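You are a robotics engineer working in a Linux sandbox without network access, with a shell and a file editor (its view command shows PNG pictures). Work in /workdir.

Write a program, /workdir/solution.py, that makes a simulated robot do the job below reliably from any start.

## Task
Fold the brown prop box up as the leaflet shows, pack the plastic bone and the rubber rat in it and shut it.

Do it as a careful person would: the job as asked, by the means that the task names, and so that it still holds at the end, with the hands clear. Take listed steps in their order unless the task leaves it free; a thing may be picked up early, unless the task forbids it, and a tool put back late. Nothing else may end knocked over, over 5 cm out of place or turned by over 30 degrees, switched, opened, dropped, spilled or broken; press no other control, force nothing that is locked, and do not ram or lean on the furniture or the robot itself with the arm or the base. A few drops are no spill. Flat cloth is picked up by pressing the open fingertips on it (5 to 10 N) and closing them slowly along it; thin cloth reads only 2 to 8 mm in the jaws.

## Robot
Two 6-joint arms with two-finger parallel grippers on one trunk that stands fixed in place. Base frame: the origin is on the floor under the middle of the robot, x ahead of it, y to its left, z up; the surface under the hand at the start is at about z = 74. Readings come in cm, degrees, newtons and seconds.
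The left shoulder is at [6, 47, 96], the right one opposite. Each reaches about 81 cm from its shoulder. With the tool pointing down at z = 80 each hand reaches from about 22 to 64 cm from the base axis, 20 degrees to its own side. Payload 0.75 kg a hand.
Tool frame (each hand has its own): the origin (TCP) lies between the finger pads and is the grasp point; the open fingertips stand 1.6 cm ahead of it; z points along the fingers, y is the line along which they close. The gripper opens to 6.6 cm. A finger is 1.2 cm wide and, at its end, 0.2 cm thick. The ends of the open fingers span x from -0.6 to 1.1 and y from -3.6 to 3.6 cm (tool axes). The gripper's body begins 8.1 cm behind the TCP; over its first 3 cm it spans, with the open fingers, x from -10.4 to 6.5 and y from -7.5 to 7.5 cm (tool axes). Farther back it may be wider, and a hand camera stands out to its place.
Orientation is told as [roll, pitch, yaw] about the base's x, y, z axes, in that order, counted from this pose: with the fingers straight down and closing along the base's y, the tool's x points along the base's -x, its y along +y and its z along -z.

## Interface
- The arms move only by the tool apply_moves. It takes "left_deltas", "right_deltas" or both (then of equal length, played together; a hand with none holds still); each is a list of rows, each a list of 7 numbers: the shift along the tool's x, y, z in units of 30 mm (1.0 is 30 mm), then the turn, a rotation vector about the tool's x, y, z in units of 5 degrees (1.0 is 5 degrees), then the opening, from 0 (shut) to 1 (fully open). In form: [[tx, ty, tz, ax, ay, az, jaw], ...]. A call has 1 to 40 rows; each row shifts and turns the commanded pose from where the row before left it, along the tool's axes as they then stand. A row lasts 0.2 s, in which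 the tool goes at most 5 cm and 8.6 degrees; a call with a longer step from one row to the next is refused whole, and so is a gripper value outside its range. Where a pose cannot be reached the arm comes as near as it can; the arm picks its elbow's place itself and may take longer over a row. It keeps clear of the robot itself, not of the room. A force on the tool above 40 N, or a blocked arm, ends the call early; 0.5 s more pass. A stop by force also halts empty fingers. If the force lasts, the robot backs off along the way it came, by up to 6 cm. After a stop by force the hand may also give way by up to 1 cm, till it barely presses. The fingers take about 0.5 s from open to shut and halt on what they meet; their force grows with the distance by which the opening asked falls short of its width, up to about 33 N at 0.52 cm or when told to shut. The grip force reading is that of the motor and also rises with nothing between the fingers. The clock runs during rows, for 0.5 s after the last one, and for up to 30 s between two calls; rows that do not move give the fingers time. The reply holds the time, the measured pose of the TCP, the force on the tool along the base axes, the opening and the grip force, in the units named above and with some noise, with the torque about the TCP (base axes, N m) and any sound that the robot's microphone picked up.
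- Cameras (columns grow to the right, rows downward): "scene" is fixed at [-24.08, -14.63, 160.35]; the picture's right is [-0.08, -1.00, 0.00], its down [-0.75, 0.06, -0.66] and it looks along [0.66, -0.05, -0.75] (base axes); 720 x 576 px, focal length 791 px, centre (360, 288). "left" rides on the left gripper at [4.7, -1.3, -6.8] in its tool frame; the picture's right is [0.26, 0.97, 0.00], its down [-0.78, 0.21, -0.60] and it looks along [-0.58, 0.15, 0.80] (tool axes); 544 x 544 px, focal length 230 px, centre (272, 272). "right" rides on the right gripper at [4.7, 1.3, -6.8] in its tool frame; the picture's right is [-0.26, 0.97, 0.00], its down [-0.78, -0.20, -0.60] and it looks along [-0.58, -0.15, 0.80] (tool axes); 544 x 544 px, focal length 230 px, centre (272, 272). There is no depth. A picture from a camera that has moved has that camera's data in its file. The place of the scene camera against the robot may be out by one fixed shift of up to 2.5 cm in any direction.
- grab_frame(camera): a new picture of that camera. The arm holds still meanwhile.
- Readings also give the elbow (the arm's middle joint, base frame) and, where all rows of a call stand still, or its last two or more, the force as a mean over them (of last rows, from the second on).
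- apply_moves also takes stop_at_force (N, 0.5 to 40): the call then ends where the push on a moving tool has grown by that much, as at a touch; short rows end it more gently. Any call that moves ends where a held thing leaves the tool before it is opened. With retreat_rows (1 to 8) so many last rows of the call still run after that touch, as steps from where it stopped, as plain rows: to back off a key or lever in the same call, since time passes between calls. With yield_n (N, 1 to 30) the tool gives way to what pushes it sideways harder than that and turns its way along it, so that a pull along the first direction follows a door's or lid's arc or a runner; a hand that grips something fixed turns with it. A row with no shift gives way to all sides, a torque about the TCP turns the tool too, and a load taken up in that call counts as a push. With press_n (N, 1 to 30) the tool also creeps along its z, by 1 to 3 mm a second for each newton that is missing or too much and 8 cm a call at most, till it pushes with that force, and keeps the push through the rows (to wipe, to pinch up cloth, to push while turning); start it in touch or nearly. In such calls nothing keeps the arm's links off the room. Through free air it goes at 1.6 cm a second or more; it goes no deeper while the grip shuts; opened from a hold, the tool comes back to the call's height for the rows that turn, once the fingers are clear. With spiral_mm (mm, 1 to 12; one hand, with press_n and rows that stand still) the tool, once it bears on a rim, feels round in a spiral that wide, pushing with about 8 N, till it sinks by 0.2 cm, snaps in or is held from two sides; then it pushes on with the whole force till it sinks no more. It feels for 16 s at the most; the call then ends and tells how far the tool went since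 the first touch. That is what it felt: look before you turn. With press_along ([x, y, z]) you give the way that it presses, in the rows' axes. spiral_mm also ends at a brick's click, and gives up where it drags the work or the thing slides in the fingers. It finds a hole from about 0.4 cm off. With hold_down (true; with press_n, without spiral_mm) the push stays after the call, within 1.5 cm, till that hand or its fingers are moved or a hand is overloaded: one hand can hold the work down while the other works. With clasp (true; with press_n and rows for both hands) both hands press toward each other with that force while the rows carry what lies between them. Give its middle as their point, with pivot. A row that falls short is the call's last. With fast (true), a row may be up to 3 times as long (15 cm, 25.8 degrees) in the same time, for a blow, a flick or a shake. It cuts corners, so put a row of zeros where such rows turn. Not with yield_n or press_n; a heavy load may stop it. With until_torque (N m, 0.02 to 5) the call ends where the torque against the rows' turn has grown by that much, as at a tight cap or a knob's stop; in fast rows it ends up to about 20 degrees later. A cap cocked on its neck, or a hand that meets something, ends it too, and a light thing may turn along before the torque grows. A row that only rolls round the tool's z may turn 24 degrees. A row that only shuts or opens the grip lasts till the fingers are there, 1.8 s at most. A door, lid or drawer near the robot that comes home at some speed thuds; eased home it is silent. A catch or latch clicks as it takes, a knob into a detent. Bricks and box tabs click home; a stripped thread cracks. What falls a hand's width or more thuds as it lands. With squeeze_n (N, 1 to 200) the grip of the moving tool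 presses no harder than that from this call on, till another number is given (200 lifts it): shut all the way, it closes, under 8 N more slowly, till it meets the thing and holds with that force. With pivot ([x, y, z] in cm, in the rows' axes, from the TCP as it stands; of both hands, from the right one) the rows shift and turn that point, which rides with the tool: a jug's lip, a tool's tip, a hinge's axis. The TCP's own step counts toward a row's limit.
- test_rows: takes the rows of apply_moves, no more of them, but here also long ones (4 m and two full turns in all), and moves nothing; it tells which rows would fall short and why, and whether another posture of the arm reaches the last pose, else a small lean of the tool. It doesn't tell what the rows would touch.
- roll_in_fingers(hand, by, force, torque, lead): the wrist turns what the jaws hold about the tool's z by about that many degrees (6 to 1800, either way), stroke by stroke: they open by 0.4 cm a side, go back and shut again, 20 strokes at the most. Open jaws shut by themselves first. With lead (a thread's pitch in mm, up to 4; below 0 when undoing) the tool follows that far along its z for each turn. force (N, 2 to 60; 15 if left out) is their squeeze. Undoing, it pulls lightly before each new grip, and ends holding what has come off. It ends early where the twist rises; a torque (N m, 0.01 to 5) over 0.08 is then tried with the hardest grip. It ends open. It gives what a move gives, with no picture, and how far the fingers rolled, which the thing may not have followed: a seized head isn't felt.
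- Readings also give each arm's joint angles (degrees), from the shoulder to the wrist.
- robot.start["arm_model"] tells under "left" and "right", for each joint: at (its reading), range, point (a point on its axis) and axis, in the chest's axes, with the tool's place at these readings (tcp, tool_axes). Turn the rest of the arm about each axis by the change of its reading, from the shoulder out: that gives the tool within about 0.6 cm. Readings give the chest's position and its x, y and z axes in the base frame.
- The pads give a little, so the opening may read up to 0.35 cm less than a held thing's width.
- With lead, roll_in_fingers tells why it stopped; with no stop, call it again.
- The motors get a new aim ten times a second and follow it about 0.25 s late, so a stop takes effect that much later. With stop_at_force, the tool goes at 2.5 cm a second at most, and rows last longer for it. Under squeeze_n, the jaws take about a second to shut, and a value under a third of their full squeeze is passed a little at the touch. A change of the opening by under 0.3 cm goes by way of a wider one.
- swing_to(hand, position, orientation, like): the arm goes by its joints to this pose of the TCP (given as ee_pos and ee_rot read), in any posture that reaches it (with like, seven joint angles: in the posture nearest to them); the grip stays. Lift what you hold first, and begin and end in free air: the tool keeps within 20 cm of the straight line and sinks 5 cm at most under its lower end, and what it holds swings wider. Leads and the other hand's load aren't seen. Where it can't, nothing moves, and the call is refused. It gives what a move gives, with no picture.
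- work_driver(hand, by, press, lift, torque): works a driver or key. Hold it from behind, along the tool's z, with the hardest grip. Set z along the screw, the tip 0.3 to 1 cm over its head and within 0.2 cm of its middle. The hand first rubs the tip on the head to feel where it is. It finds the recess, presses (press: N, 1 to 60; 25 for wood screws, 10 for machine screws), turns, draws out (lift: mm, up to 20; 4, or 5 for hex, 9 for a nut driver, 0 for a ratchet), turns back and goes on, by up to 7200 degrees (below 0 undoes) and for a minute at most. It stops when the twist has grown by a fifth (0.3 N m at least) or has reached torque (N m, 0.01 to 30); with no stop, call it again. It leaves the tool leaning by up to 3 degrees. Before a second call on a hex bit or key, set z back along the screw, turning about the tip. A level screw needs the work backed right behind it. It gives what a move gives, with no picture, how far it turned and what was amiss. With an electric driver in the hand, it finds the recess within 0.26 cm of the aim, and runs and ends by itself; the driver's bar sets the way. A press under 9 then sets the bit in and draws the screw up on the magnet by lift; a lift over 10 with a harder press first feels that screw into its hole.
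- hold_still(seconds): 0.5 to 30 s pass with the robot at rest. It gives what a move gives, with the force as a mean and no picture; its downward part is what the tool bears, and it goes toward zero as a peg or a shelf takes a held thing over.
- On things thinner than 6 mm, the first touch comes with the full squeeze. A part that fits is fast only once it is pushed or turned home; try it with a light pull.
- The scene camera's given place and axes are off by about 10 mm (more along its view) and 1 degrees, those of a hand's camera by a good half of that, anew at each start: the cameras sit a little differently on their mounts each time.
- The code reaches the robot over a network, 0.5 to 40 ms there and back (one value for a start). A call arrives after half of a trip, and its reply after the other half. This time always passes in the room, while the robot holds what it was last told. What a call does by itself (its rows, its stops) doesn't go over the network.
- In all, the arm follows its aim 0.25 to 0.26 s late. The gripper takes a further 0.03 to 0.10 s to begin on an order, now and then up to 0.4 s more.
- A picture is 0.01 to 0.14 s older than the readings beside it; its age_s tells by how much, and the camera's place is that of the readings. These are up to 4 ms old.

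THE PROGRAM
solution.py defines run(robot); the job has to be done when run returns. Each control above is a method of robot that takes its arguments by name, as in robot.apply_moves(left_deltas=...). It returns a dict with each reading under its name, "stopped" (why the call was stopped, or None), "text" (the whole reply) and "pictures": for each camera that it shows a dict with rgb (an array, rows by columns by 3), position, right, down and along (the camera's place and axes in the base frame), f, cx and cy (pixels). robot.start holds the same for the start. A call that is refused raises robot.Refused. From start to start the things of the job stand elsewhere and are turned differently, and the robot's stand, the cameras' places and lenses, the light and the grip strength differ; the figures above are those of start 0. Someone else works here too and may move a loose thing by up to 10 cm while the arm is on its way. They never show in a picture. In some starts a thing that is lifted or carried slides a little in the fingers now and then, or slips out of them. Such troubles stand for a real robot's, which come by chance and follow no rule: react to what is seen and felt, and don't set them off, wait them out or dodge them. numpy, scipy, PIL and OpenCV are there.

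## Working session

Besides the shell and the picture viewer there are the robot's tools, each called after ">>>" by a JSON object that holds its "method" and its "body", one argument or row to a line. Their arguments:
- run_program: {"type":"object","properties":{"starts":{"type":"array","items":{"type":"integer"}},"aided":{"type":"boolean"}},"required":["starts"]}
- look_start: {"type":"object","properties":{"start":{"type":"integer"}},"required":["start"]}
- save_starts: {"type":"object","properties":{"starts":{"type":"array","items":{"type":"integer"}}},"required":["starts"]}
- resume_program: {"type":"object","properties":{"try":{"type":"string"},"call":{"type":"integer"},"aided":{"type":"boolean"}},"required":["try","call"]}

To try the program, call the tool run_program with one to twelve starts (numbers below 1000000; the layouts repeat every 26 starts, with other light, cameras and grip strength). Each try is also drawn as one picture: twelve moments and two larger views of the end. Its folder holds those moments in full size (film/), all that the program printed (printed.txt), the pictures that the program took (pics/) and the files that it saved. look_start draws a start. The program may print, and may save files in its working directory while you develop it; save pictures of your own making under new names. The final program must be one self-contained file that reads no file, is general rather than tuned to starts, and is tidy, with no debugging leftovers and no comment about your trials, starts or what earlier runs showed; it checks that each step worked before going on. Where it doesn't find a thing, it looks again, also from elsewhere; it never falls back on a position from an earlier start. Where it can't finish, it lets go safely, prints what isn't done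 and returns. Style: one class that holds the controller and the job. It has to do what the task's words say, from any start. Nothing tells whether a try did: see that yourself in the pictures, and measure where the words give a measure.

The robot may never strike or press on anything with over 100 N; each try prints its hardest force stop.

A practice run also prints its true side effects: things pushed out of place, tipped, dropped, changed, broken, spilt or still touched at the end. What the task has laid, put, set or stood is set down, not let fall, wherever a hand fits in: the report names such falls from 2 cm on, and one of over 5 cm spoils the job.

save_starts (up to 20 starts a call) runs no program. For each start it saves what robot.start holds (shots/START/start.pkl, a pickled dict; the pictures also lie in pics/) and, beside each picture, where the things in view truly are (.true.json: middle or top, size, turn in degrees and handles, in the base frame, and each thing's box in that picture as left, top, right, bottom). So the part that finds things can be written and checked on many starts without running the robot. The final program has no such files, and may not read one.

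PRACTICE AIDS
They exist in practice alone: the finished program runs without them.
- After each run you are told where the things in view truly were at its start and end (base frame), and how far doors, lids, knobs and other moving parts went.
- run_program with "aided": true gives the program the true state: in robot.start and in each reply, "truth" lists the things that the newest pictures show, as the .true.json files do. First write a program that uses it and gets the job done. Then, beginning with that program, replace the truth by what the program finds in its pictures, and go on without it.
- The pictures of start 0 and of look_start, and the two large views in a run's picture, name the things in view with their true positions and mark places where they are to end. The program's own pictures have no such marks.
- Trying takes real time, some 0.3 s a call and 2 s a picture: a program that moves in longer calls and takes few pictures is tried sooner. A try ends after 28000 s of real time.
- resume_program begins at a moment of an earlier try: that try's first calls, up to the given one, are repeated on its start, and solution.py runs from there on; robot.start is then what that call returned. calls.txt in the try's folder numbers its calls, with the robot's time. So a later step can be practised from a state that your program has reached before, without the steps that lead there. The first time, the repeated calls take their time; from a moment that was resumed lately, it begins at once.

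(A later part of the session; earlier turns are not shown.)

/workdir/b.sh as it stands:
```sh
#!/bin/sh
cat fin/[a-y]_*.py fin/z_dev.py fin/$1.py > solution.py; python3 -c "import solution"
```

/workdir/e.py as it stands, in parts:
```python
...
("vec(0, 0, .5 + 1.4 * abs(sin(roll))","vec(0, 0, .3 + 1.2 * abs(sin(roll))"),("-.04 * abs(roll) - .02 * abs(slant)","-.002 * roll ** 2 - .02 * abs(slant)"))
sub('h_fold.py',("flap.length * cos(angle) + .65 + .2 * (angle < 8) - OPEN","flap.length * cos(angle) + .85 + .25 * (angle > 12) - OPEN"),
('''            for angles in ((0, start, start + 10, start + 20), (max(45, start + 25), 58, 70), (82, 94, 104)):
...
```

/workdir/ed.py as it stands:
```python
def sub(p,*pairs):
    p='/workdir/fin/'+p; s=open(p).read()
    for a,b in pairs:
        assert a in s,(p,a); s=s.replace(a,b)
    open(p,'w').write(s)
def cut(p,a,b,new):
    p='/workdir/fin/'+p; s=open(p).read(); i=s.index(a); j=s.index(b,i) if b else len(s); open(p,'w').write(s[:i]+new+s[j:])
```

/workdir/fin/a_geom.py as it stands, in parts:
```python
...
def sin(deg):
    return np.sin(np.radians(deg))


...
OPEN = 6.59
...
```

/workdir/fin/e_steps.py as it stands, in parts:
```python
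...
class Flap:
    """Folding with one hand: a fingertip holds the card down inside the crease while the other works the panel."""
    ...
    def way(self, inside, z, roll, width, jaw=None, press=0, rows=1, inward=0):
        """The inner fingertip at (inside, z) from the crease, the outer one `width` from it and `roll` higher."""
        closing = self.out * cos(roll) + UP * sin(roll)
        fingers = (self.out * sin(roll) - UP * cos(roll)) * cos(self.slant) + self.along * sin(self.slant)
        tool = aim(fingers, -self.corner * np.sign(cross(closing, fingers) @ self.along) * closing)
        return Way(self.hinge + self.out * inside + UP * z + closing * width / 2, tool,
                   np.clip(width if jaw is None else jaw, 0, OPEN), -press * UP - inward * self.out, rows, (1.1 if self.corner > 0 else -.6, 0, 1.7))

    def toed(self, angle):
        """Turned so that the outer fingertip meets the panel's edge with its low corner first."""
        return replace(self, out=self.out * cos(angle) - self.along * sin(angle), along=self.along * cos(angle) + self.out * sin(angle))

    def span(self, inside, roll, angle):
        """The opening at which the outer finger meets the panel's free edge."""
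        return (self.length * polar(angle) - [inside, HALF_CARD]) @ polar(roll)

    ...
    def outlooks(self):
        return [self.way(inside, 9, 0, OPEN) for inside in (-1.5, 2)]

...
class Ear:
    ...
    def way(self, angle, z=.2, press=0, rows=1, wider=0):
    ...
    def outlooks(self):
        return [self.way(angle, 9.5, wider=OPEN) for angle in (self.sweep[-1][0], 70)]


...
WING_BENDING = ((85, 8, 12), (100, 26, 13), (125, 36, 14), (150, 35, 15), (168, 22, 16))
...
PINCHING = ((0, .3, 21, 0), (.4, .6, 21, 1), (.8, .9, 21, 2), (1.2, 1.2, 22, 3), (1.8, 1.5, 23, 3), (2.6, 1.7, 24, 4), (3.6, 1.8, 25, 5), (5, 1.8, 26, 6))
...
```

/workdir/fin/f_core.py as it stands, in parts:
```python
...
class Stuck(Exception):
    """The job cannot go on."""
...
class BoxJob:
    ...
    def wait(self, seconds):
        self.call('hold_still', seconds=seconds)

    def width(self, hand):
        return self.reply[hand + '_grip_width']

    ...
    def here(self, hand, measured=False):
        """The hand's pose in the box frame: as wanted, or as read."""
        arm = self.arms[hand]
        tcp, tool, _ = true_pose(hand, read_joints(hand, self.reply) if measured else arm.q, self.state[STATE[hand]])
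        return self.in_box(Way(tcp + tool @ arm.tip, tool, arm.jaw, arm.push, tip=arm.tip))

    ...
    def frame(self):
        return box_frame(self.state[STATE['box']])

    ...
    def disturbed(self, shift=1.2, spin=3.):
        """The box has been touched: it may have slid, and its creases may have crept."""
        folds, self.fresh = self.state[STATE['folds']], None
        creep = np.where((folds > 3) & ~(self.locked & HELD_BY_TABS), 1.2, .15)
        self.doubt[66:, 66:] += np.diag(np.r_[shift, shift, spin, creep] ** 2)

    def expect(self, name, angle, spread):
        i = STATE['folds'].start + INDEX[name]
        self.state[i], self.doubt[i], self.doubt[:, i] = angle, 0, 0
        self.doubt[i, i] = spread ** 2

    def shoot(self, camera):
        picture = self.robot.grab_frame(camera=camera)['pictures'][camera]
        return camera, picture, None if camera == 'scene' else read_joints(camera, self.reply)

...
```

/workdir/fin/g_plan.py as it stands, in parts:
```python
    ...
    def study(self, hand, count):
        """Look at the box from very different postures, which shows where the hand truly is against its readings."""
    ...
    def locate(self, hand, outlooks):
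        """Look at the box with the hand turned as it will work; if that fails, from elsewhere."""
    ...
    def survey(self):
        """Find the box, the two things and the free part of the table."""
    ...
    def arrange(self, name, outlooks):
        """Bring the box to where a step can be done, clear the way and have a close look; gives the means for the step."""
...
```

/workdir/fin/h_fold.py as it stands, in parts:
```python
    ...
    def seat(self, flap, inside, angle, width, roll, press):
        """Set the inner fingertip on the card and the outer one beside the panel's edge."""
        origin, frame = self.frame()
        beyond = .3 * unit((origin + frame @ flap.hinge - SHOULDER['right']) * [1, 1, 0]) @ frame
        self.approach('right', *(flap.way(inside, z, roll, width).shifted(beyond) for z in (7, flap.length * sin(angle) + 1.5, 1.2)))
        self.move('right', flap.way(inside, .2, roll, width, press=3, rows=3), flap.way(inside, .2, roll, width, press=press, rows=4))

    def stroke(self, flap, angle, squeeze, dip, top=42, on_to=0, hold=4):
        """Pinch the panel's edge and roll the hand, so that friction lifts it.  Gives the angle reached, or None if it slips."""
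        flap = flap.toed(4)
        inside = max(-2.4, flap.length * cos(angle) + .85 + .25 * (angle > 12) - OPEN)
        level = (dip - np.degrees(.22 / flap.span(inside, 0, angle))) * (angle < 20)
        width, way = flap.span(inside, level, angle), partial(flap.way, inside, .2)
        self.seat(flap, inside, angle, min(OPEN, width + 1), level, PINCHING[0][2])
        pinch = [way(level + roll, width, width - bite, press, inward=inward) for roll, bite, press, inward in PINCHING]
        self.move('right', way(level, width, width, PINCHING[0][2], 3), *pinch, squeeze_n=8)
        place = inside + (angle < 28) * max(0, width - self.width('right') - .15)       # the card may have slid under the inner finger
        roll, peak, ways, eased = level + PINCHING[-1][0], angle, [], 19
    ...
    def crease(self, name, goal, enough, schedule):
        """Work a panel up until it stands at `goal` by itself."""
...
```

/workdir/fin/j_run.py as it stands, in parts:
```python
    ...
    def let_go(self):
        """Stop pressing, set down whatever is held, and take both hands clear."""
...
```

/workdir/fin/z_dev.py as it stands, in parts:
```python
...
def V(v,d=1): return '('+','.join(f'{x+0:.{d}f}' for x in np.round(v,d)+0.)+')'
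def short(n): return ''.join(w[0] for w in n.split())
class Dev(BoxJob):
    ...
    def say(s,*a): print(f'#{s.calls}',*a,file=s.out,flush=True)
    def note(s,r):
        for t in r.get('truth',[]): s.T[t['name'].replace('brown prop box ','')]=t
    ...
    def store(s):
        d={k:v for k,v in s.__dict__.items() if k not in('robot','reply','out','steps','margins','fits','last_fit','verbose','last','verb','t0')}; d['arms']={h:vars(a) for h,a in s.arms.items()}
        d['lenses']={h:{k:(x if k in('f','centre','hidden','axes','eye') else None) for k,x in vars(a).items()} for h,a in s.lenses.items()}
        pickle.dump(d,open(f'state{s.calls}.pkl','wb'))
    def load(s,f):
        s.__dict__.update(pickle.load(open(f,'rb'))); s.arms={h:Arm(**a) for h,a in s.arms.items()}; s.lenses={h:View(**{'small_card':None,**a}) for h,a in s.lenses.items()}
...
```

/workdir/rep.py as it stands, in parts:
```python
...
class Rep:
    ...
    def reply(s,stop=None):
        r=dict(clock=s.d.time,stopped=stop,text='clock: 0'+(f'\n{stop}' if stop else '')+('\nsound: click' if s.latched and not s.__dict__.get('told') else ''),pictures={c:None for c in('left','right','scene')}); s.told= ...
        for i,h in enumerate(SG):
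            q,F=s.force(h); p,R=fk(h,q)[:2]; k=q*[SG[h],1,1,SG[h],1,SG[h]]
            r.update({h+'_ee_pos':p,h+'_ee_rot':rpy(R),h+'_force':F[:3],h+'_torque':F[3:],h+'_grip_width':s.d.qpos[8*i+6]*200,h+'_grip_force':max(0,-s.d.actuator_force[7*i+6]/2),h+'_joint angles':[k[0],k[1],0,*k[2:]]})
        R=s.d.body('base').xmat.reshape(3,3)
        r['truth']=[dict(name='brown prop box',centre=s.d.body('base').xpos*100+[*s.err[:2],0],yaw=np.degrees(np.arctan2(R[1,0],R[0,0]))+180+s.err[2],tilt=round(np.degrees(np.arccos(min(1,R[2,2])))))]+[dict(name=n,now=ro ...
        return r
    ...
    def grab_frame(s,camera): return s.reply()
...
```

```bash
cd /workdir; cat > fin/x3.py <<'EOF'
def run(robot):
    s=Dev(robot); s.load('/workdir/runs/074_start29/state32.pkl'); s.verb={}; s.last=99
    flap,=s.arrange('right side',Flap.outlooks); s.verbose=2; s.say(s.state[30:60].round(1))
    try:
        for dip in (-1,-1.8):
            s.verbose=0; flap,=s.arrange('right side',Flap.outlooks); s.verbose=2
            mv=s.move
            def move(hand,*ways,**k):
                if len(ways)==9 and k.get('squeeze_n')==8:
                    for part in (ways[:1],ways[1:3],ways[3:5],ways[5:]): r=mv(hand,*part,**k); s.say(f"gf{s.reply['right_grip_force']:.1f}"); s.shoot('right')
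                    return r
                return mv(hand,*ways,**k)
            s.move=move
            s.stroke(flap,0,15,dip); s.move=mv; s.disturbed(); s.verbose=0; s.locate('right',flap.outlooks())
    except Stuck as e: s.say(e)
EOF
./b.sh x3; for s in 29 23 9 20 0 31 36 37 40 48 51 24; do echo -n "$s: "; python3 lg.py 074_start$s | grep -E ' (2rs|3ls|10llw|11rlw|12lf):' | sed -E 's/\|(sight|carry|drag|!)[^|]*//g; s/#[0-9]+ //; s/[-0-9]+(~[0-9]+)?\///g; s/ +/ /g; s/\|//g' | tr '\n' ' ' | cut -c1-260; echo; done
```

```text
29: 2rs: x 1 x 0 x x 0 x 0 x 0 x 1 #136 SETBACK raising the right side the right side does not stay up 2rs: x 0 x x 8 x 9 S 24 S 34 S 72 O  3ls: x 0 x x x x 0 x 0 x #353 SETBACK raising the left side the left side does not stay up 3ls: x x 0 x 0 x x x x 0 #441 SET

23: 2rs: x 4 S 23 S 35 S 71 O 87 3ls: S 18 S 34 S 72 O 84 10llw: x 0 x 6 S 22 S 15 S 35 S 67 O 99 11rlw: x 17 x 18 S 32 S 72 O 100 12lf: x 14 14 S 34 S 69 

9: 2rs: x 10 x 11 S 26 S 39 S 67 O 85 3ls: x 0 x 3 S 19 S 33 S 67 O 79 O 83 10llw: x 3 S 18 18 S 34 S 72 O  11rlw: x 17 x 20 S 16 S 18 S 18 S 18 S 33 S 73 O 100 12lf: x 12 12 S 28 S 18 S 17 S 29 S 18 S 18 S 29 S 60 

20: 2rs: x S 31 S 70 O 86 3ls: x 6 S 20 S 34 S 72 O 84 10llw: x 13 S 29 29 S 64 O 100 11rlw: x 21 21 x 23 S 17 S 26 S 69 O 100 12lf: x 16 16 S 34 S 64 

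0: 2rs: x 8 S 24 S 35 S 71 O 84 3ls: S 19 S 35 S 66 O 73 O 83 10llw: x 13 S 23 S 16 S 17 S 32 S 70 O 98 11rlw: S 21 S 48 S 72 O 100 12lf: S 23 S 67 

31: 2rs: x 9 S 25 S 36 S 71 O 84 3ls: x 5 S 20 S 33 S 66 O 81 10llw: x 5 S 22 S 15 S 16 S S 16 S 16 S 16 S 34 S 73 O 97 O  11rlw: x 19 S 35 S 70 O 100 12lf: S 22 22 S 37 S 68 

36: 2rs: x 0 x 0 x 10 S 24 S 35 S 72 O  3ls: x 9 S 22 S 34 S 70 O 84 

37: 2rs: x 8 S 23 S 36 S 70 O O  3ls: x 3 S 19 S 33 S 72 O 83 10llw: x 1 1 x 10 S 26 26 S 16 S 15 S 16 S 16 S 16 S 35 S 69 O 94 11rlw: x x 14 S 42 S 75 O 101 12lf: S 18 S 35 S 70 

40: 2rs: x 4 S 21 S 34 S 69 O 85 3ls: x 7 S 21 S 33 S 70 O 84 

48: 2rs: x 7 S 24 S 35 S 71 O 87 3ls: x 1 x 0 x 4 S 20 S 31 S 72 O 82 10llw: x 0 x x 0 x 0 x x 1 x 0 #458 SETBACK raising the left lid wing the left lid wing does not stay up 10llw: x x x x 1 x x x 1 #539 SETBACK raising the left lid wing the left lid wing does no

51: 2rs: x 14 S 27 S 38 S 70 O 87 3ls: x 9 S 22 S 28 S 37 S 70 O 84 10llw: x [#411 BAD r 94:0.55] 9 9 S 24 S 16 S S 16 S 16 S 33 S 71 O O 91 #508 SETBACK raising the left lid wing the left lid wing does not stay up 11rlw: S 21 S 71 O 100 12lf: x 18 18 S 34 34 S 69

24: 2rs: x 7 S 22 S 26 S 54 S 66 O 83 3ls: x 0 S 14 S 28 x 51 51 S 70 O 83 10llw: x 10 S 26 26 S 16 S 17 S 28 S 16 S 19 S 32 S 71 O  11rlw: x 15 S 32 S 74 O 100 12lf: x 19 19 S 34  
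```

>>> {"method": "resume_program", "body": {
  "try": "074_start29",
  "call": 32,
  "aided": true
}}

```text
start 29: the program ran to its end; ended at 151 s after 62 calls; force stops 0; side effects: none; picture: runs/075_start29/film.png
truly, at the start (base frame, cm): brown prop box middle [39.6, -5.0, 74.1], turned -152.0 degrees; plastic bone middle [38.1, 21.3, 75.2], turned -166.0 degrees; brown prop box inside top [39.7, -5.1, 74.3], turned -152.0 degrees; rubber rat middle [64.3, 22.2, 75.3], turned 94.0 degrees; brown prop box inner wall middle [31.8, 9.8, 74.1], turned to 0.0 degrees (shut 90.0, open 0.0); brown prop box left front ear middle [43.7, 9.9, 74.1], turned to -0.0 degrees (shut 90.0, open 0.0); brown prop box wall top middle [33.1, 7.3, 74.1], turned to -0.0 degrees (shut 90.0, open 0.0); brown prop box front wall middle [34.4, 4.9, 74.1], turned to -0.0 degrees (shut 90.0, open 0.0); brown prop box right side middle [30.2, -9.9, 74.1], turned to 0.0 degrees (shut 90.0, open 0.0); brown prop box right front ear middle [25.0, 0.0, 74.1], turned to -0.0 degrees (shut 90.0, open 0.0); brown prop box right back ear middle [35.4, -19.7, 74.1], turned to 0.0 degrees (shut 90.0, open 0.0); brown prop box back wall middle [44.8, -14.8, 74.1], turned to -0.0 degrees (shut 90.0, open 0.0); brown prop box left side middle [49.0, 0.0, 74.1], turned to 0.0 degrees (shut 90.0, open 0.0); brown prop box right lid wing middle [41.4, -29.0, 74.1], turned to 0.0 degrees (shut 90.0, open 0.0); brown prop box left back ear middle [54.1, -9.8, 74.1], turned to 0.0 degrees (shut 90.0, open 0.0); brown prop box lid middle [49.7, -24.2, 74.1], turned to 0.0 degrees (shut 90.0, open 0.0)
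truly, at the end (base frame, cm): brown prop box middle [42.2, -24.3, 74.2], turned -146.0 degrees; plastic bone middle [38.1, 21.3, 75.2], turned -166.0 degrees; brown prop box inside top [42.3, -24.4, 74.3], turned -146.0 degrees; rubber rat middle [64.3, 22.2, 75.3], turned 94.0 degrees; brown prop box right side middle [33.4, -30.2, 74.2], turned to 0.3 degrees (shut 90.0, open 0.0); brown prop box right back ear middle [39.7, -39.4, 74.2], turned to 0.7 degrees (shut 90.0, open 0.0); brown prop box back wall middle [48.4, -33.5, 74.2], turned to -0.0 degrees (shut 90.0, open 0.0); brown prop box right front ear middle [27.1, -20.9, 74.2], turned to 0.2 degrees (shut 90.0, open 0.0); brown prop box front wall middle [35.9, -15.1, 74.2], turned to 0.2 degrees (shut 90.0, open 0.0); brown prop box wall top middle [34.3, -12.8, 74.2], turned to -0.1 degrees (shut 90.0, open 0.0); brown prop box left side middle [51.0, -18.3, 74.2], turned to 0.2 degrees (shut 90.0, open 0.0); brown prop box left back ear middle [57.2, -27.5, 74.2], turned to 0.3 degrees (shut 90.0, open 0.0); brown prop box inner wall middle [32.8, -10.5, 74.2], turned to -0.0 degrees (shut 90.0, open 0.0); brown prop box right lid wing middle [46.7, -47.9, 74.2], turned to 0.1 degrees (shut 90.0, open 0.0); brown prop box lid middle [54.4, -42.2, 74.1], turned to 0.0 degrees (shut 90.0, open 0.0); brown prop box left front ear middle [44.6, -9.0, 74.2], turned to 0.3 degrees (shut 90.0, open 0.0)
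truly, parts that move: brown prop box inner wall turns from 90 (shut) to 0 (open) degrees: 0 at the start, 0 to 0 on the way, -0 at the end; brown prop box left front ear turns from 90 (shut) to 0 (open) degrees: -0 at the start, -0 to 0.3 on the way, 0.3 at the end; brown prop box wall top turns from 90 (shut) to 0 (open) degrees: -0 at the start, -0.1 to -0 on the way, -0.1 at the end; brown prop box front wall turns from 90 (shut) to 0 (open) degrees: -0 at the start, -0 to 0.5 on the way, 0.2 at the end; brown prop box right side turns from 90 (shut) to 0 (open) degrees: 0 at the start, 0 to 5 on the way, 0.3 at the end; brown prop box right front ear turns from 90 (shut) to 0 (open) degrees: -0 at the start, -0 to 0.2 on the way, 0.2 at the end; brown prop box right back ear turns from 90 (shut) to 0 (open) degrees: 0 at the start, 0 to 0.7 on the way, 0.7 at the end; brown prop box back wall turns from 90 (shut) to 0 (open) degrees: -0 at the start, -0 to 0.1 on the way, -0 at the end
```

```bash
cd /workdir; cat runs/075_start29/log.txt | cut -c1-200
```

```text
#32  drag (39,-5,28) -> (40,-26,30)
#34   look r ok 96:0.87 (39,-5,28)e(-0.9,0.1,-0.5) 
#41   look r ok 110:0.89 (39,-21,33)e(-0.7,0.0,-0.1) 
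#41  drag (39,-21,33) -> (40,-26,30)
#48   look r ok 98:0.85 (39,-25,34)e(-1.0,0.0,-0.5) 
#50   look r ok 166:0.97 (39,-25,33)e(-1.0,0.0,-0.5) 
#50 [-0.4  0.4 -0.1  1.   2.9 -4.3 -0.3  0.4  1.  -0.2 -0.2 -0.9  0.  -0.  -0.1 -0.4  0.3 -0.2 -0.  -0.  -0.1  0.1  0.1  0.   0.   0.  -0.1 -0.   0.  -0.1]
#52     r (-10.3,0.6,1.0) e(0.0,0.4,0.0) r(0.4,0.3,0.3) j6.6 w6.6 F(4,-1,7)  B(0.8,-0.6,0.5)
#54     r (-10.7,0.4,-0.1) e(-0.1,0.2,-0.1) r(0.3,0.2,0.5) j6.6 w6.5 F(5,0,23)  B(0.8,-0.6,0.5)
#56     r (-10.5,0.4,-0.1) e(-0.4,0.2,-0.1) r(0.2,0.9,0.1) j5.7 w5.7 F(-14,-1,24)  B(0.7,-0.6,0.5)
#56 gf0.2
#59     r (-10.3,0.4,-0.1) e(-0.2,0.3,-0.2) r(0.3,0.4,0.0) j5.1 w5.3 F(-12,0,23)  B(0.7,-0.6,0.5)
#59 gf2.9
#62     r (-10.3,0.4,-0.1) e(-0.1,0.2,-0.2) r(0.4,-0.1,0.0) j4.5 w5.3 F(-15,1,23)  B(0.7,-0.6,0.5)
#62 gf9.6
#65     r (-10.2,0.4,0.1) e(0.0,0.2,-0.2) r(0.5,0.1,-0.3) j3.9 w5.3 F(-18,0,20) rs=5 B(0.8,-0.6,-0.5)
#65 gf8.1
#68     r (-8.7,0.3,1.4) e(0.6,0.2,-0.5) r(-0.3,-1.5,-0.4) j3.7 w3.6 F(-13,-2,13) rs=1 B(1.4,-0.6,-0.5)
#70     r (-10.5,0.1,7.1) e(0.1,-0.1,0.1) r(0.0,-0.3,0.1) j6.5 w6.5 F(13,-1,-4)  B(1.5,-0.7,0.5)
#70  stroke 0 sq15 (0,-1) 10 1 peak None
#72   look r ok 145:0.96 (40,-25,33)e(-1.0,0.1,-0.5) 
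#74     r (-10.3,0.4,0.9) e(0.0,0.2,0.0) r(0.1,-0.1,0.5) j6.6 w6.5 F(1,0,7)  B(0.7,-0.6,0.5)
#76     r (-10.6,0.3,-0.1) e(0.0,0.1,0.0) r(0.3,0.2,0.3) j6.6 w6.4 F(0,1,28)  B(0.7,-0.6,0.5)
#78     r (-10.9,0.2,-0.1) e(-0.7,0.1,-0.1) r(-0.1,1.6,0.2) j5.7 w5.9 F(-19,3,32)  B(0.7,-0.6,0.5)
#78 gf3.8
#81     r (-10.5,0.3,-0.1) e(-0.3,0.1,-0.1) r(0.2,1.0,0.0) j5.1 w5.2 F(-13,1,23)  B(0.7,-0.6,0.5)
#81 gf0.1
#84     r (-10.4,0.3,-0.1) e(-0.2,0.1,-0.2) r(-0.1,0.5,-0.1) j4.5 w5.0 F(-18,0,26)  B(0.7,-0.6,0.5)
#84 gf5.9
#87     r (-10.2,0.3,0.1) e(0.0,0.1,-0.2) r(0.4,0.3,-0.5) j3.9 w5.0 F(-15,0,22) rs=5 B(1.0,-0.7,-0.5)
#87 gf5.2
#90     r (-8.7,0.2,1.3) e(0.5,0.1,-0.6) r(-0.4,-1.4,-0.4) j3.5 w3.4 F(-19,1,17) rs=0 B(1.8,-0.7,-0.5)
#92     r (-10.5,0.1,7.0) e(0.0,0.0,0.0) r(0.1,-0.1,-0.1) j6.3 w6.3 F(12,0,-4)  B(2.1,-0.7,0.5)
#92  stroke 0 sq15 (0,-1) 10 1 peak None
#94   look r ok 164:0.98 (41,-24,34)e(-1.0,0.0,0.0) 
```

```bash
cd /workdir; python3 - <<'EOF'
import pickle,cv2,numpy as np
ims=[]
for n in (57,63,66):
    d=pickle.load(open(f'runs/075_start29/shot{n:03d}.pkl','rb')); im=cv2.imdecode(d['shot'][1]['rgb'],1)[...,::-1]
    ims.append(cv2.resize(im[150:380,100:520],None,fx=1.9,fy=1.9,interpolation=cv2.INTER_CUBIC))
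cv2.imwrite('v/a.png',np.vstack(ims[1:]))
EOF
python3 lg.py 074_start48 | grep 10llw | sed -E 's/\|(sight|carry)[^|]*//g' | cut -c1-600; sed -n '/== 10 /,$p' runs/074_start48/log.txt | grep -E 'stroke|look' | head -8 | cut -c1-130; for s in 29 48 36 23 37 9; do grep -h -m1 -A3 '== 2 ' runs/074_start$s/log.txt | grep look | head -1| cut -c1-70;  grep -h stroke runs/074_start$s/log.txt | sed -E 's/#[0-9]+ +stroke //; s/peak //; s/sq1[0-9] //' | head -12 | tr '\n' '|'; echo; done
```

```text
#394 10llw: |x 4/0 |x |x 3/0 |x 4/0 |x |x 4/1 |x 4/0 #458 SETBACK raising the left lid wing the left lid wing does not stay up
#462 10llw: |x |drag (31,-10,4)>(38,-10,6) |! r:F44(7.3,-23.0,1.6) |x |x |x 4/1 |x |x |x 3/1 #539 SETBACK raising the left lid wing the left lid wing does not stay up
#542 10llw: |x 5/2 |drag (30,-11,3)>(38,-10,6) |x 4/1 |x 6/4 |S 20~4/20 |S 21~3/15 |! r:F40(7.2,-23.2,1.4) |S |S |S 20~3/15 |drag (30,-11,-2)>(38,-10,6) |S 26~8/31 30/31 |S 72/70 |O 95/93
#396   look r ok 133:0.85 (38,-8,5)e(0.8,-0.8,-0.4) wt=92~2/83 iw=88~2/96
#401  stroke 1 sq15 (0,-1) 12 -1 peak None
#403   look r ok 95:0.86 (37,-8,5)e(0.9,-0.7,-0.8) wt=92~2/83 iw=88~2/96 llw=4~2/0
#405   look r ok 150:0.86 (37,-8,5)e(0.8,-0.7,-0.9) wt=92~2/83 iw=88~2/96
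#410  stroke 3 sq15 (0,-1) 12 -1 peak None
#412   look r ok 108:0.89 (36,-9,5)e(0.9,-0.7,-0.9) wt=92~2/83 iw=88~2/96 llw=4~2/0
#414   look r ok 151:0.85 (36,-9,5)e(0.9,-0.7,-1.0) wt=92~2/83 iw=88~2/96
#419  stroke 3 sq15 (0,-1) 12 -1 peak None
#34   look r ok 98:0.89 (39,-5,28)e(-0.9,0.1,-0.5) 
0 (0,-1) 10 1 None|4 (0,-1) 10 1 None|4 (0,-1) 10 1 None|2 (0,-1) 10 1 None|3 (0,-1) 10 1 None|4 (0,-1) 10 1 None|3 (0,-1) 10 1 None|1 (0,-1) 10 1 None|2 (0,-1) 10 1 None|2 (0,-1) 10 1 None|10 (0,-1) 10 1 None|11 (0,-1) 10 1 58|
#34   look r ok 99:0.89 (37,-10,-15)e(0.2,-0.1,-0.6) 
-0 (0,-1) 10 -1 None|7 (0,1) 10 1 49|23 (0,1) 10 1 73|35 (0,1) 10 1 125|0 (0,1) 16 1 None|1 (0,1) 16 1 None|1 (0,1) 10 1 None|5 (0,1) 10 1 46|20 (0,1) 10 1 61|30 (0,-1) 10 -1 125|0 (1,0) 12 1 32|3 (1,0) 12 1 34|
#33   look r ok 135:1.00 (50,-22,-25)e(0.5,0.2,-0.5) 
-0 (0,1) 10 1 None|2 (0,1) 16 1 None|1 (0,1) 16 1 None|10 (0,1) 16 -1 52|24 (0,1) 10 1 76|36 (0,1) 10 1 125|-0 (0,-1) 10 -1 None|8 (0,-1) 10 -1 53|21 (0,-1) 10 -1 70|34 (0,-1) 10 -1 125|0 (1,0) 12 1 31|6 (1,0) 12 1 36|
#34   look r ok 135:1.00 (49,-10,-3)e(0.6,0.4,-0.6) 
-0 (0,1) 16 1 None|3 (0,1) 16 1 49|23 (0,1) 16 1 73|36 (0,1) 10 1 125|0 (0,-1) 10 -1 46|18 (0,-1) 10 -1 64|35 (0,-1) 10 -1 125|0 (1,0) 12 1 None|0 (1,0) 12 1 30|4 (1,0) 12 1 36|0 (0,-1) 12 -1 None|3 (0,-1) 12 -1 None|
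#34   look r ok 110:0.89 (35,-2,-2)e(-1.3,0.6,0.0) 
-0 (0,-1) 10 1 None|11 (0,-1) 10 1 55|25 (0,-1) 10 1 76|38 (0,-1) 10 1 125|-0 (0,-1) 10 -1 None|4 (0,-1) 10 -1 49|19 (0,-1) 10 -1 64|33 (0,-1) 10 -1 125|0 (1,0) 12 1 31|5 (1,0) 12 1 34|0 (0,-1) 12 -1 None|-0 (0,-1) 12 -1 None|
#33   look r ok 105:0.94 (45,-9,29)e(0.1,0.1,-0.7) 
0 (0,-1) 10 1 None|11 (0,-1) 10 1 None|13 (0,-1) 10 1 61|25 (0,1) 10 1 77|39 (0,1) 16 1 125|-0 (0,1) 16 -1 None|1 (0,-1) 10 -1 None|4 (0,-1) 10 -1 53|19 (0,-1) 10 -1 67|33 (0,-1) 10 -1 125|0 (1,0) 12 1 32|3 (1,0) 12 1 32|
```

View /workdir/v/a.png

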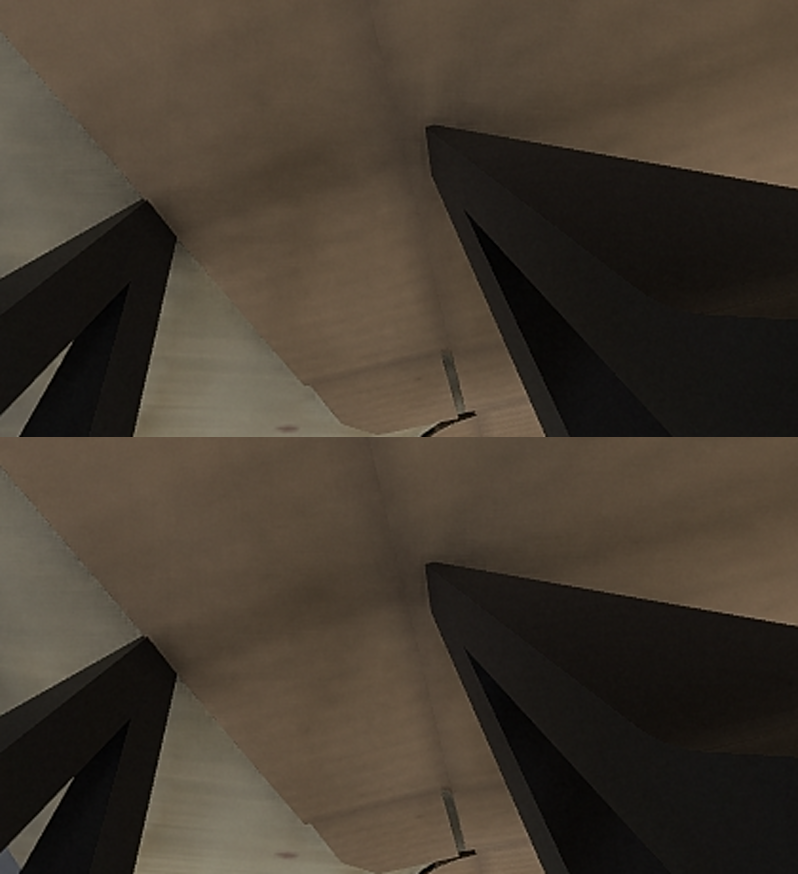

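```bash
cd /workdir; python3 - <<'EOF'
from ed import *
sub('h_fold.py',("def stroke(self, flap, angle, squeeze, dip, top=42, on_to=0, hold=4):","def stroke(self, flap, angle, squeeze, dip, toe=4, top=42, on_to=0, hold=4):"),("flap.toed(4)","flap.toed(toe)"))
EOF
cat > fin/x3.py <<'EOF'
def run(robot):
    s=Dev(robot); s.load('/workdir/runs/074_start29/state32.pkl'); s.verb={}; s.last=99; mv=s.move
    def move(hand,*ways,**k):
        def rep(): s.note(s.robot.grab_frame(camera='scene')); b=s.T['brown prop box']; return f"[w{s.width('right'):.2f} g{s.reply['right_grip_force']:.0f} x{s.here('right',True).p[0]:.1f} Fz{s.reply['right_force'][2]:.0f} a{s.T[name]['now']:.0f} B{((b['centre'][:2]-s.state[66:68])@s.frame()[1][:2,:2])[0]:.1f}]"
        if len(ways)==9 and k.get('squeeze_n')==8:
            r=mv(hand,*ways,**k); s.line=rep(); return r
        if len(ways)==10 and 'squeeze_n' in k:
            for part in (ways[:1],ways[1:3],ways[3:6],ways[6:]): r=mv(hand,*part,**k); s.line+=rep()
            s.say(s.line); return r
        return mv(hand,*ways,**k)
    s.move=move
    for name,vs in (('right side',((15,-1,4),(9,-1,4),(15,-1,10),(10,0,10))),('left side',((15,-1,10),(9,-1,4),(10,0,10)))):
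        for sq,dip,toe in vs:
            flap,=s.arrange(name,Flap.outlooks); s.say(name,sq,dip,toe)
            s.stroke(flap,0,sq,dip,toe=toe,hold=.5); s.disturbed(); s.locate('right',flap.outlooks()); a=s.T[name]['now']; s.say('rest',round(a)); s.expect(name,a,1)
            if a>4: break
EOF
./b.sh x3
```

```text
(no output)
```

>>> {"method": "resume_program", "body": {
  "try": "074_start29",
  "call": 32,
  "aided": true
}}

```text
start 29: the program ran to its end; ended at 183 s after 64 calls; force stops 0; side effects: none; picture: runs/076_start29/film.png
truly, at the start (base frame, cm): brown prop box middle [39.6, -5.0, 74.1], turned -152.0 degrees; plastic bone middle [38.1, 21.3, 75.2], turned -166.0 degrees; brown prop box inside top [39.7, -5.1, 74.3], turned -152.0 degrees; rubber rat middle [64.3, 22.2, 75.3], turned 94.0 degrees; brown prop box inner wall middle [31.8, 9.8, 74.1], turned to 0.0 degrees (shut 90.0, open 0.0); brown prop box left front ear middle [43.7, 9.9, 74.1], turned to -0.0 degrees (shut 90.0, open 0.0); brown prop box wall top middle [33.1, 7.3, 74.1], turned to -0.0 degrees (shut 90.0, open 0.0); brown prop box front wall middle [34.4, 4.9, 74.1], turned to -0.0 degrees (shut 90.0, open 0.0); brown prop box right side middle [30.2, -9.9, 74.1], turned to 0.0 degrees (shut 90.0, open 0.0); brown prop box right front ear middle [25.0, 0.0, 74.1], turned to -0.0 degrees (shut 90.0, open 0.0); brown prop box right back ear middle [35.4, -19.7, 74.1], turned to 0.0 degrees (shut 90.0, open 0.0); brown prop box back wall middle [44.8, -14.8, 74.1], turned to -0.0 degrees (shut 90.0, open 0.0); brown prop box left side middle [49.0, 0.0, 74.1], turned to 0.0 degrees (shut 90.0, open 0.0); brown prop box right lid wing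 middle [41.4, -29.0, 74.1], turned to 0.0 degrees (shut 90.0, open 0.0); brown prop box left back ear middle [54.1, -9.8, 74.1], turned to 0.0 degrees (shut 90.0, open 0.0); brown prop box lid middle [49.7, -24.2, 74.1], turned to 0.0 degrees (shut 90.0, open 0.0)
truly, at the end (base frame, cm): brown prop box middle [36.4, -28.2, 74.1], turned -142.0 degrees; plastic bone middle [38.1, 21.3, 75.2], turned -166.0 degrees; brown prop box inside top [36.5, -28.3, 74.3], turned -142.0 degrees; rubber rat middle [64.3, 22.2, 75.3], turned 94.0 degrees; brown prop box left side middle [44.7, -21.7, 74.2], turned to 0.0 degrees (shut 90.0, open 0.0); brown prop box left back ear middle [51.5, -30.4, 74.2], turned to 0.4 degrees (shut 90.0, open 0.0); brown prop box left front ear middle [37.8, -12.8, 74.2], turned to 0.1 degrees (shut 90.0, open 0.0); brown prop box back wall middle [43.2, -37.0, 74.2], turned to 0.0 degrees (shut 90.0, open 0.0); brown prop box front wall middle [29.5, -19.4, 74.2], turned to 0.0 degrees (shut 90.0, open 0.0); brown prop box wall top middle [27.8, -17.2, 74.2], turned to -0.0 degrees (shut 90.0, open 0.0); brown prop box left lid wing middle [57.5, -39.7, 74.2], turned to 0.2 degrees (shut 90.0, open 0.0); brown prop box inner wall middle [26.1, -15.0, 74.2], turned to -0.0 degrees (shut 90.0, open 0.0); leaflet middle [74.3, -13.7, 87.3], turned -88.0 degrees; brown prop box right side middle [28.0, -34.7, 74.5], turned to 7.6 degrees (shut 90.0, open 0.0); brown prop box lid middle [49.7, -45.3, 74.2], turned to -0.0 degrees (shut 90.0, open 0.0); brown prop box right back ear middle [34.8, -43.4, 74.5], turned to 0.1 degrees (shut 90.0, open 0.0)
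truly, parts that move: brown prop box inner wall turns from 90 (shut) to 0 (open) degrees: 0 at the start, 0 to 0 on the way, -0 at the end; brown prop box left front ear turns from 90 (shut) to 0 (open) degrees: -0 at the start, -0 to 0.1 on the way, 0.1 at the end; brown prop box wall top turns from 90 (shut) to 0 (open) degrees: -0 at the start, -0 to -0 on the way, -0 at the end; brown prop box front wall turns from 90 (shut) to 0 (open) degrees: -0 at the start, -0 to 0.4 on the way, 0 at the end; brown prop box right side turns from 90 (shut) to 0 (open) degrees: 0 at the start, 0 to 16.5 on the way, 7.6 at the end; brown prop box right front ear turns from 90 (shut) to 0 (open) degrees: -0 at the start, -0.1 to -0 on the way, -0.1 at the end; brown prop box right back ear turns from 90 (shut) to 0 (open) degrees: 0 at the start, 0 to 0.2 on the way, 0.1 at the end; brown prop box back wall turns from 90 (shut) to 0 (open) degrees: -0 at the start, -0 to 0.2 on the way, 0 at the end
```

```bash
cd /workdir; grep -v look runs/076_start29/log.txt | cut -c1-240
```

```text
#32  drag (39,-5,28) -> (40,-26,30)
#41  drag (40,-21,34) -> (40,-26,30)
#50 right side 15 -1 4
#57 [w5.22 g7 x-10.1 Fz20 a5 B0.9][w5.18 g16 x-9.9 Fz20 a8 B1.2][w5.15 g15 x-9.7 Fz22 a16 B1.4][w3.74 g0 x-9.0 Fz12 a8 B1.6][w3.46 g0 x-8.7 Fz13 a8 B1.6]
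#58  stroke 0 sq15 (0,-1) 10 1 peak None
#60 rest 8
#62 left side 15 -1 10
#69   ! right OUT: row 5 (row 5: the arm can't take that pose from this posture; short by 0.5 cm and 2.0 degrees) (8.3,0.3,1.1)
#69 [w5.11 g7 x9.2 Fz12 a3 B-0.4][w4.36 g0 x8.7 Fz14 a1 B-0.8][w3.64 g0 x8.4 Fz17 a1 B-0.8][w3.56 g0 x8.3 Fz15 a1 B-0.8][w3.31 g0 x8.3 Fz24 a1 B-0.8]
#70  stroke 0 sq15 (0,1) 10 -1 peak None
#72 rest 1
#72 left side 9 -1 4
#76  stroke 0 sq9 (0,1) 16 -1 peak None
#78 rest 0
#78 left side 10 0 10
#82  stroke 0 sq10 (0,1) 16 -1 peak None
#84 rest 0
```

```bash
cd /workdir; grep -n "^HALF_CARD\|^TIP\|^OPEN" fin/*.py; cat > fin/x3.py <<'EOF'
VAR=[dict(),dict(inw=0),dict(dip=-3.5,psq=14),dict(toe=10),dict(slant=3,toe=2),dict(sq=9,inw=.5),dict(light=1,dip=-2)]
def trial(s,name,flap,dip=-1,toe=4,slant=None,inw=1,psq=8,sq=15,light=0):
    def a(): s.note(s.robot.grab_frame(camera='scene')); return s.T[name]['now']
    if slant: flap=replace(flap,slant=slant)
    flap=flap.toed(toe); inside=max(-2.4,flap.length+.85-OPEN); level=dip-np.degrees(.22/flap.span(inside,0,0)); width,way=flap.span(inside,level,0),partial(flap.way,inside,.2)
    k=(5-dip-1)/5; p0=7 if light else 21
    s.seat(flap,inside,0,min(OPEN,width+1),level,p0)
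    if light:
        s.move('right',way(level,width,width,7,3),way(level,width,width-.6,7,3),way(level,width,width-1,12,2),*[way(level+r*k,width,width-1.8,p,inward=i*inw) for r,_,p,i in PINCHING[3:]],squeeze_n=psq)
    else:
        s.move('right',way(level,width,width,21,3),*[way(level+r*k,width,width-b,p,inward=i*inw) for r,b,p,i in PINCHING],squeeze_n=psq)
    w1,g1=s.width('right'),s.reply['right_grip_force']; place=inside+max(0,width-w1-.15); top=11*flap.length/(flap.length-min(0,place)); ways=[]; r0=level+5*k; a2=0
    if g1>3:
        for roll in np.linspace(r0+3,top,2):
            peak=roll+np.degrees(np.arcsin(-place*sin(roll)/flap.length)); width=flap.span(place,roll,peak); ways.append(way(roll,width,width-1.5,26,inward=6*inw))
        s.move('right',*ways,squeeze_n=sq); s.wait(1.2); r0=top
    g2=s.reply['right_grip_force']; a2=a() if g2>3 else 0
    s.move('right',way(r0,OPEN,press=12,rows=4),flap.way(inside,1.2,r0,OPEN,rows=2),flap.way(inside,7,0,OPEN),learn=False)
    return w1,g1,g2,a2
def run(robot):
    s=Dev(robot); s.verb={}; s.last=99; s.survey(); s.study('right',7); s.store(); n=int(os.getcwd().split('start')[-1])
    for j,name in enumerate(('right side','left side','left lid wing')):
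        for i in np.roll(range(len(VAR)),n+2*j):
            try:
                flap,=s.arrange(name,Flap.outlooks); r=trial(s,name,flap,**VAR[i]); s.disturbed(); s.locate('right',flap.outlooks())
                rest=s.T[name]['now']; s.say('TRIAL',short(name),i,V(r),f'{rest:.1f}',V(flap.along[:2],0),flap.slant,flap.corner)
                if rest>3: break
            except Stuck as e: s.say('STUCK',e); s.let_go()
    name='left lid wing'; s.expect(name,s.T[name]['now'],1); st=s.stroke; count=[0]
    def stroke(f,a,*k,**kw):
        count[0]+=1
        if count[0]>4 or a>33: raise Stuck('enough')
        s.verbose=2*(a>12); r=st(f,a,*k,**kw); s.verbose=0; return r
    s.stroke=stroke
    with suppress(Stuck): s.crease(name,90,84,WING_BENDING)
EOF
./b.sh x3
```

```text
fin/a_geom.py:98:OPEN = 6.59
fin/a_geom.py:99:TIP = vec(.25, 0, 1.65)
fin/a_geom.py:223:HALF_CARD = .15
```

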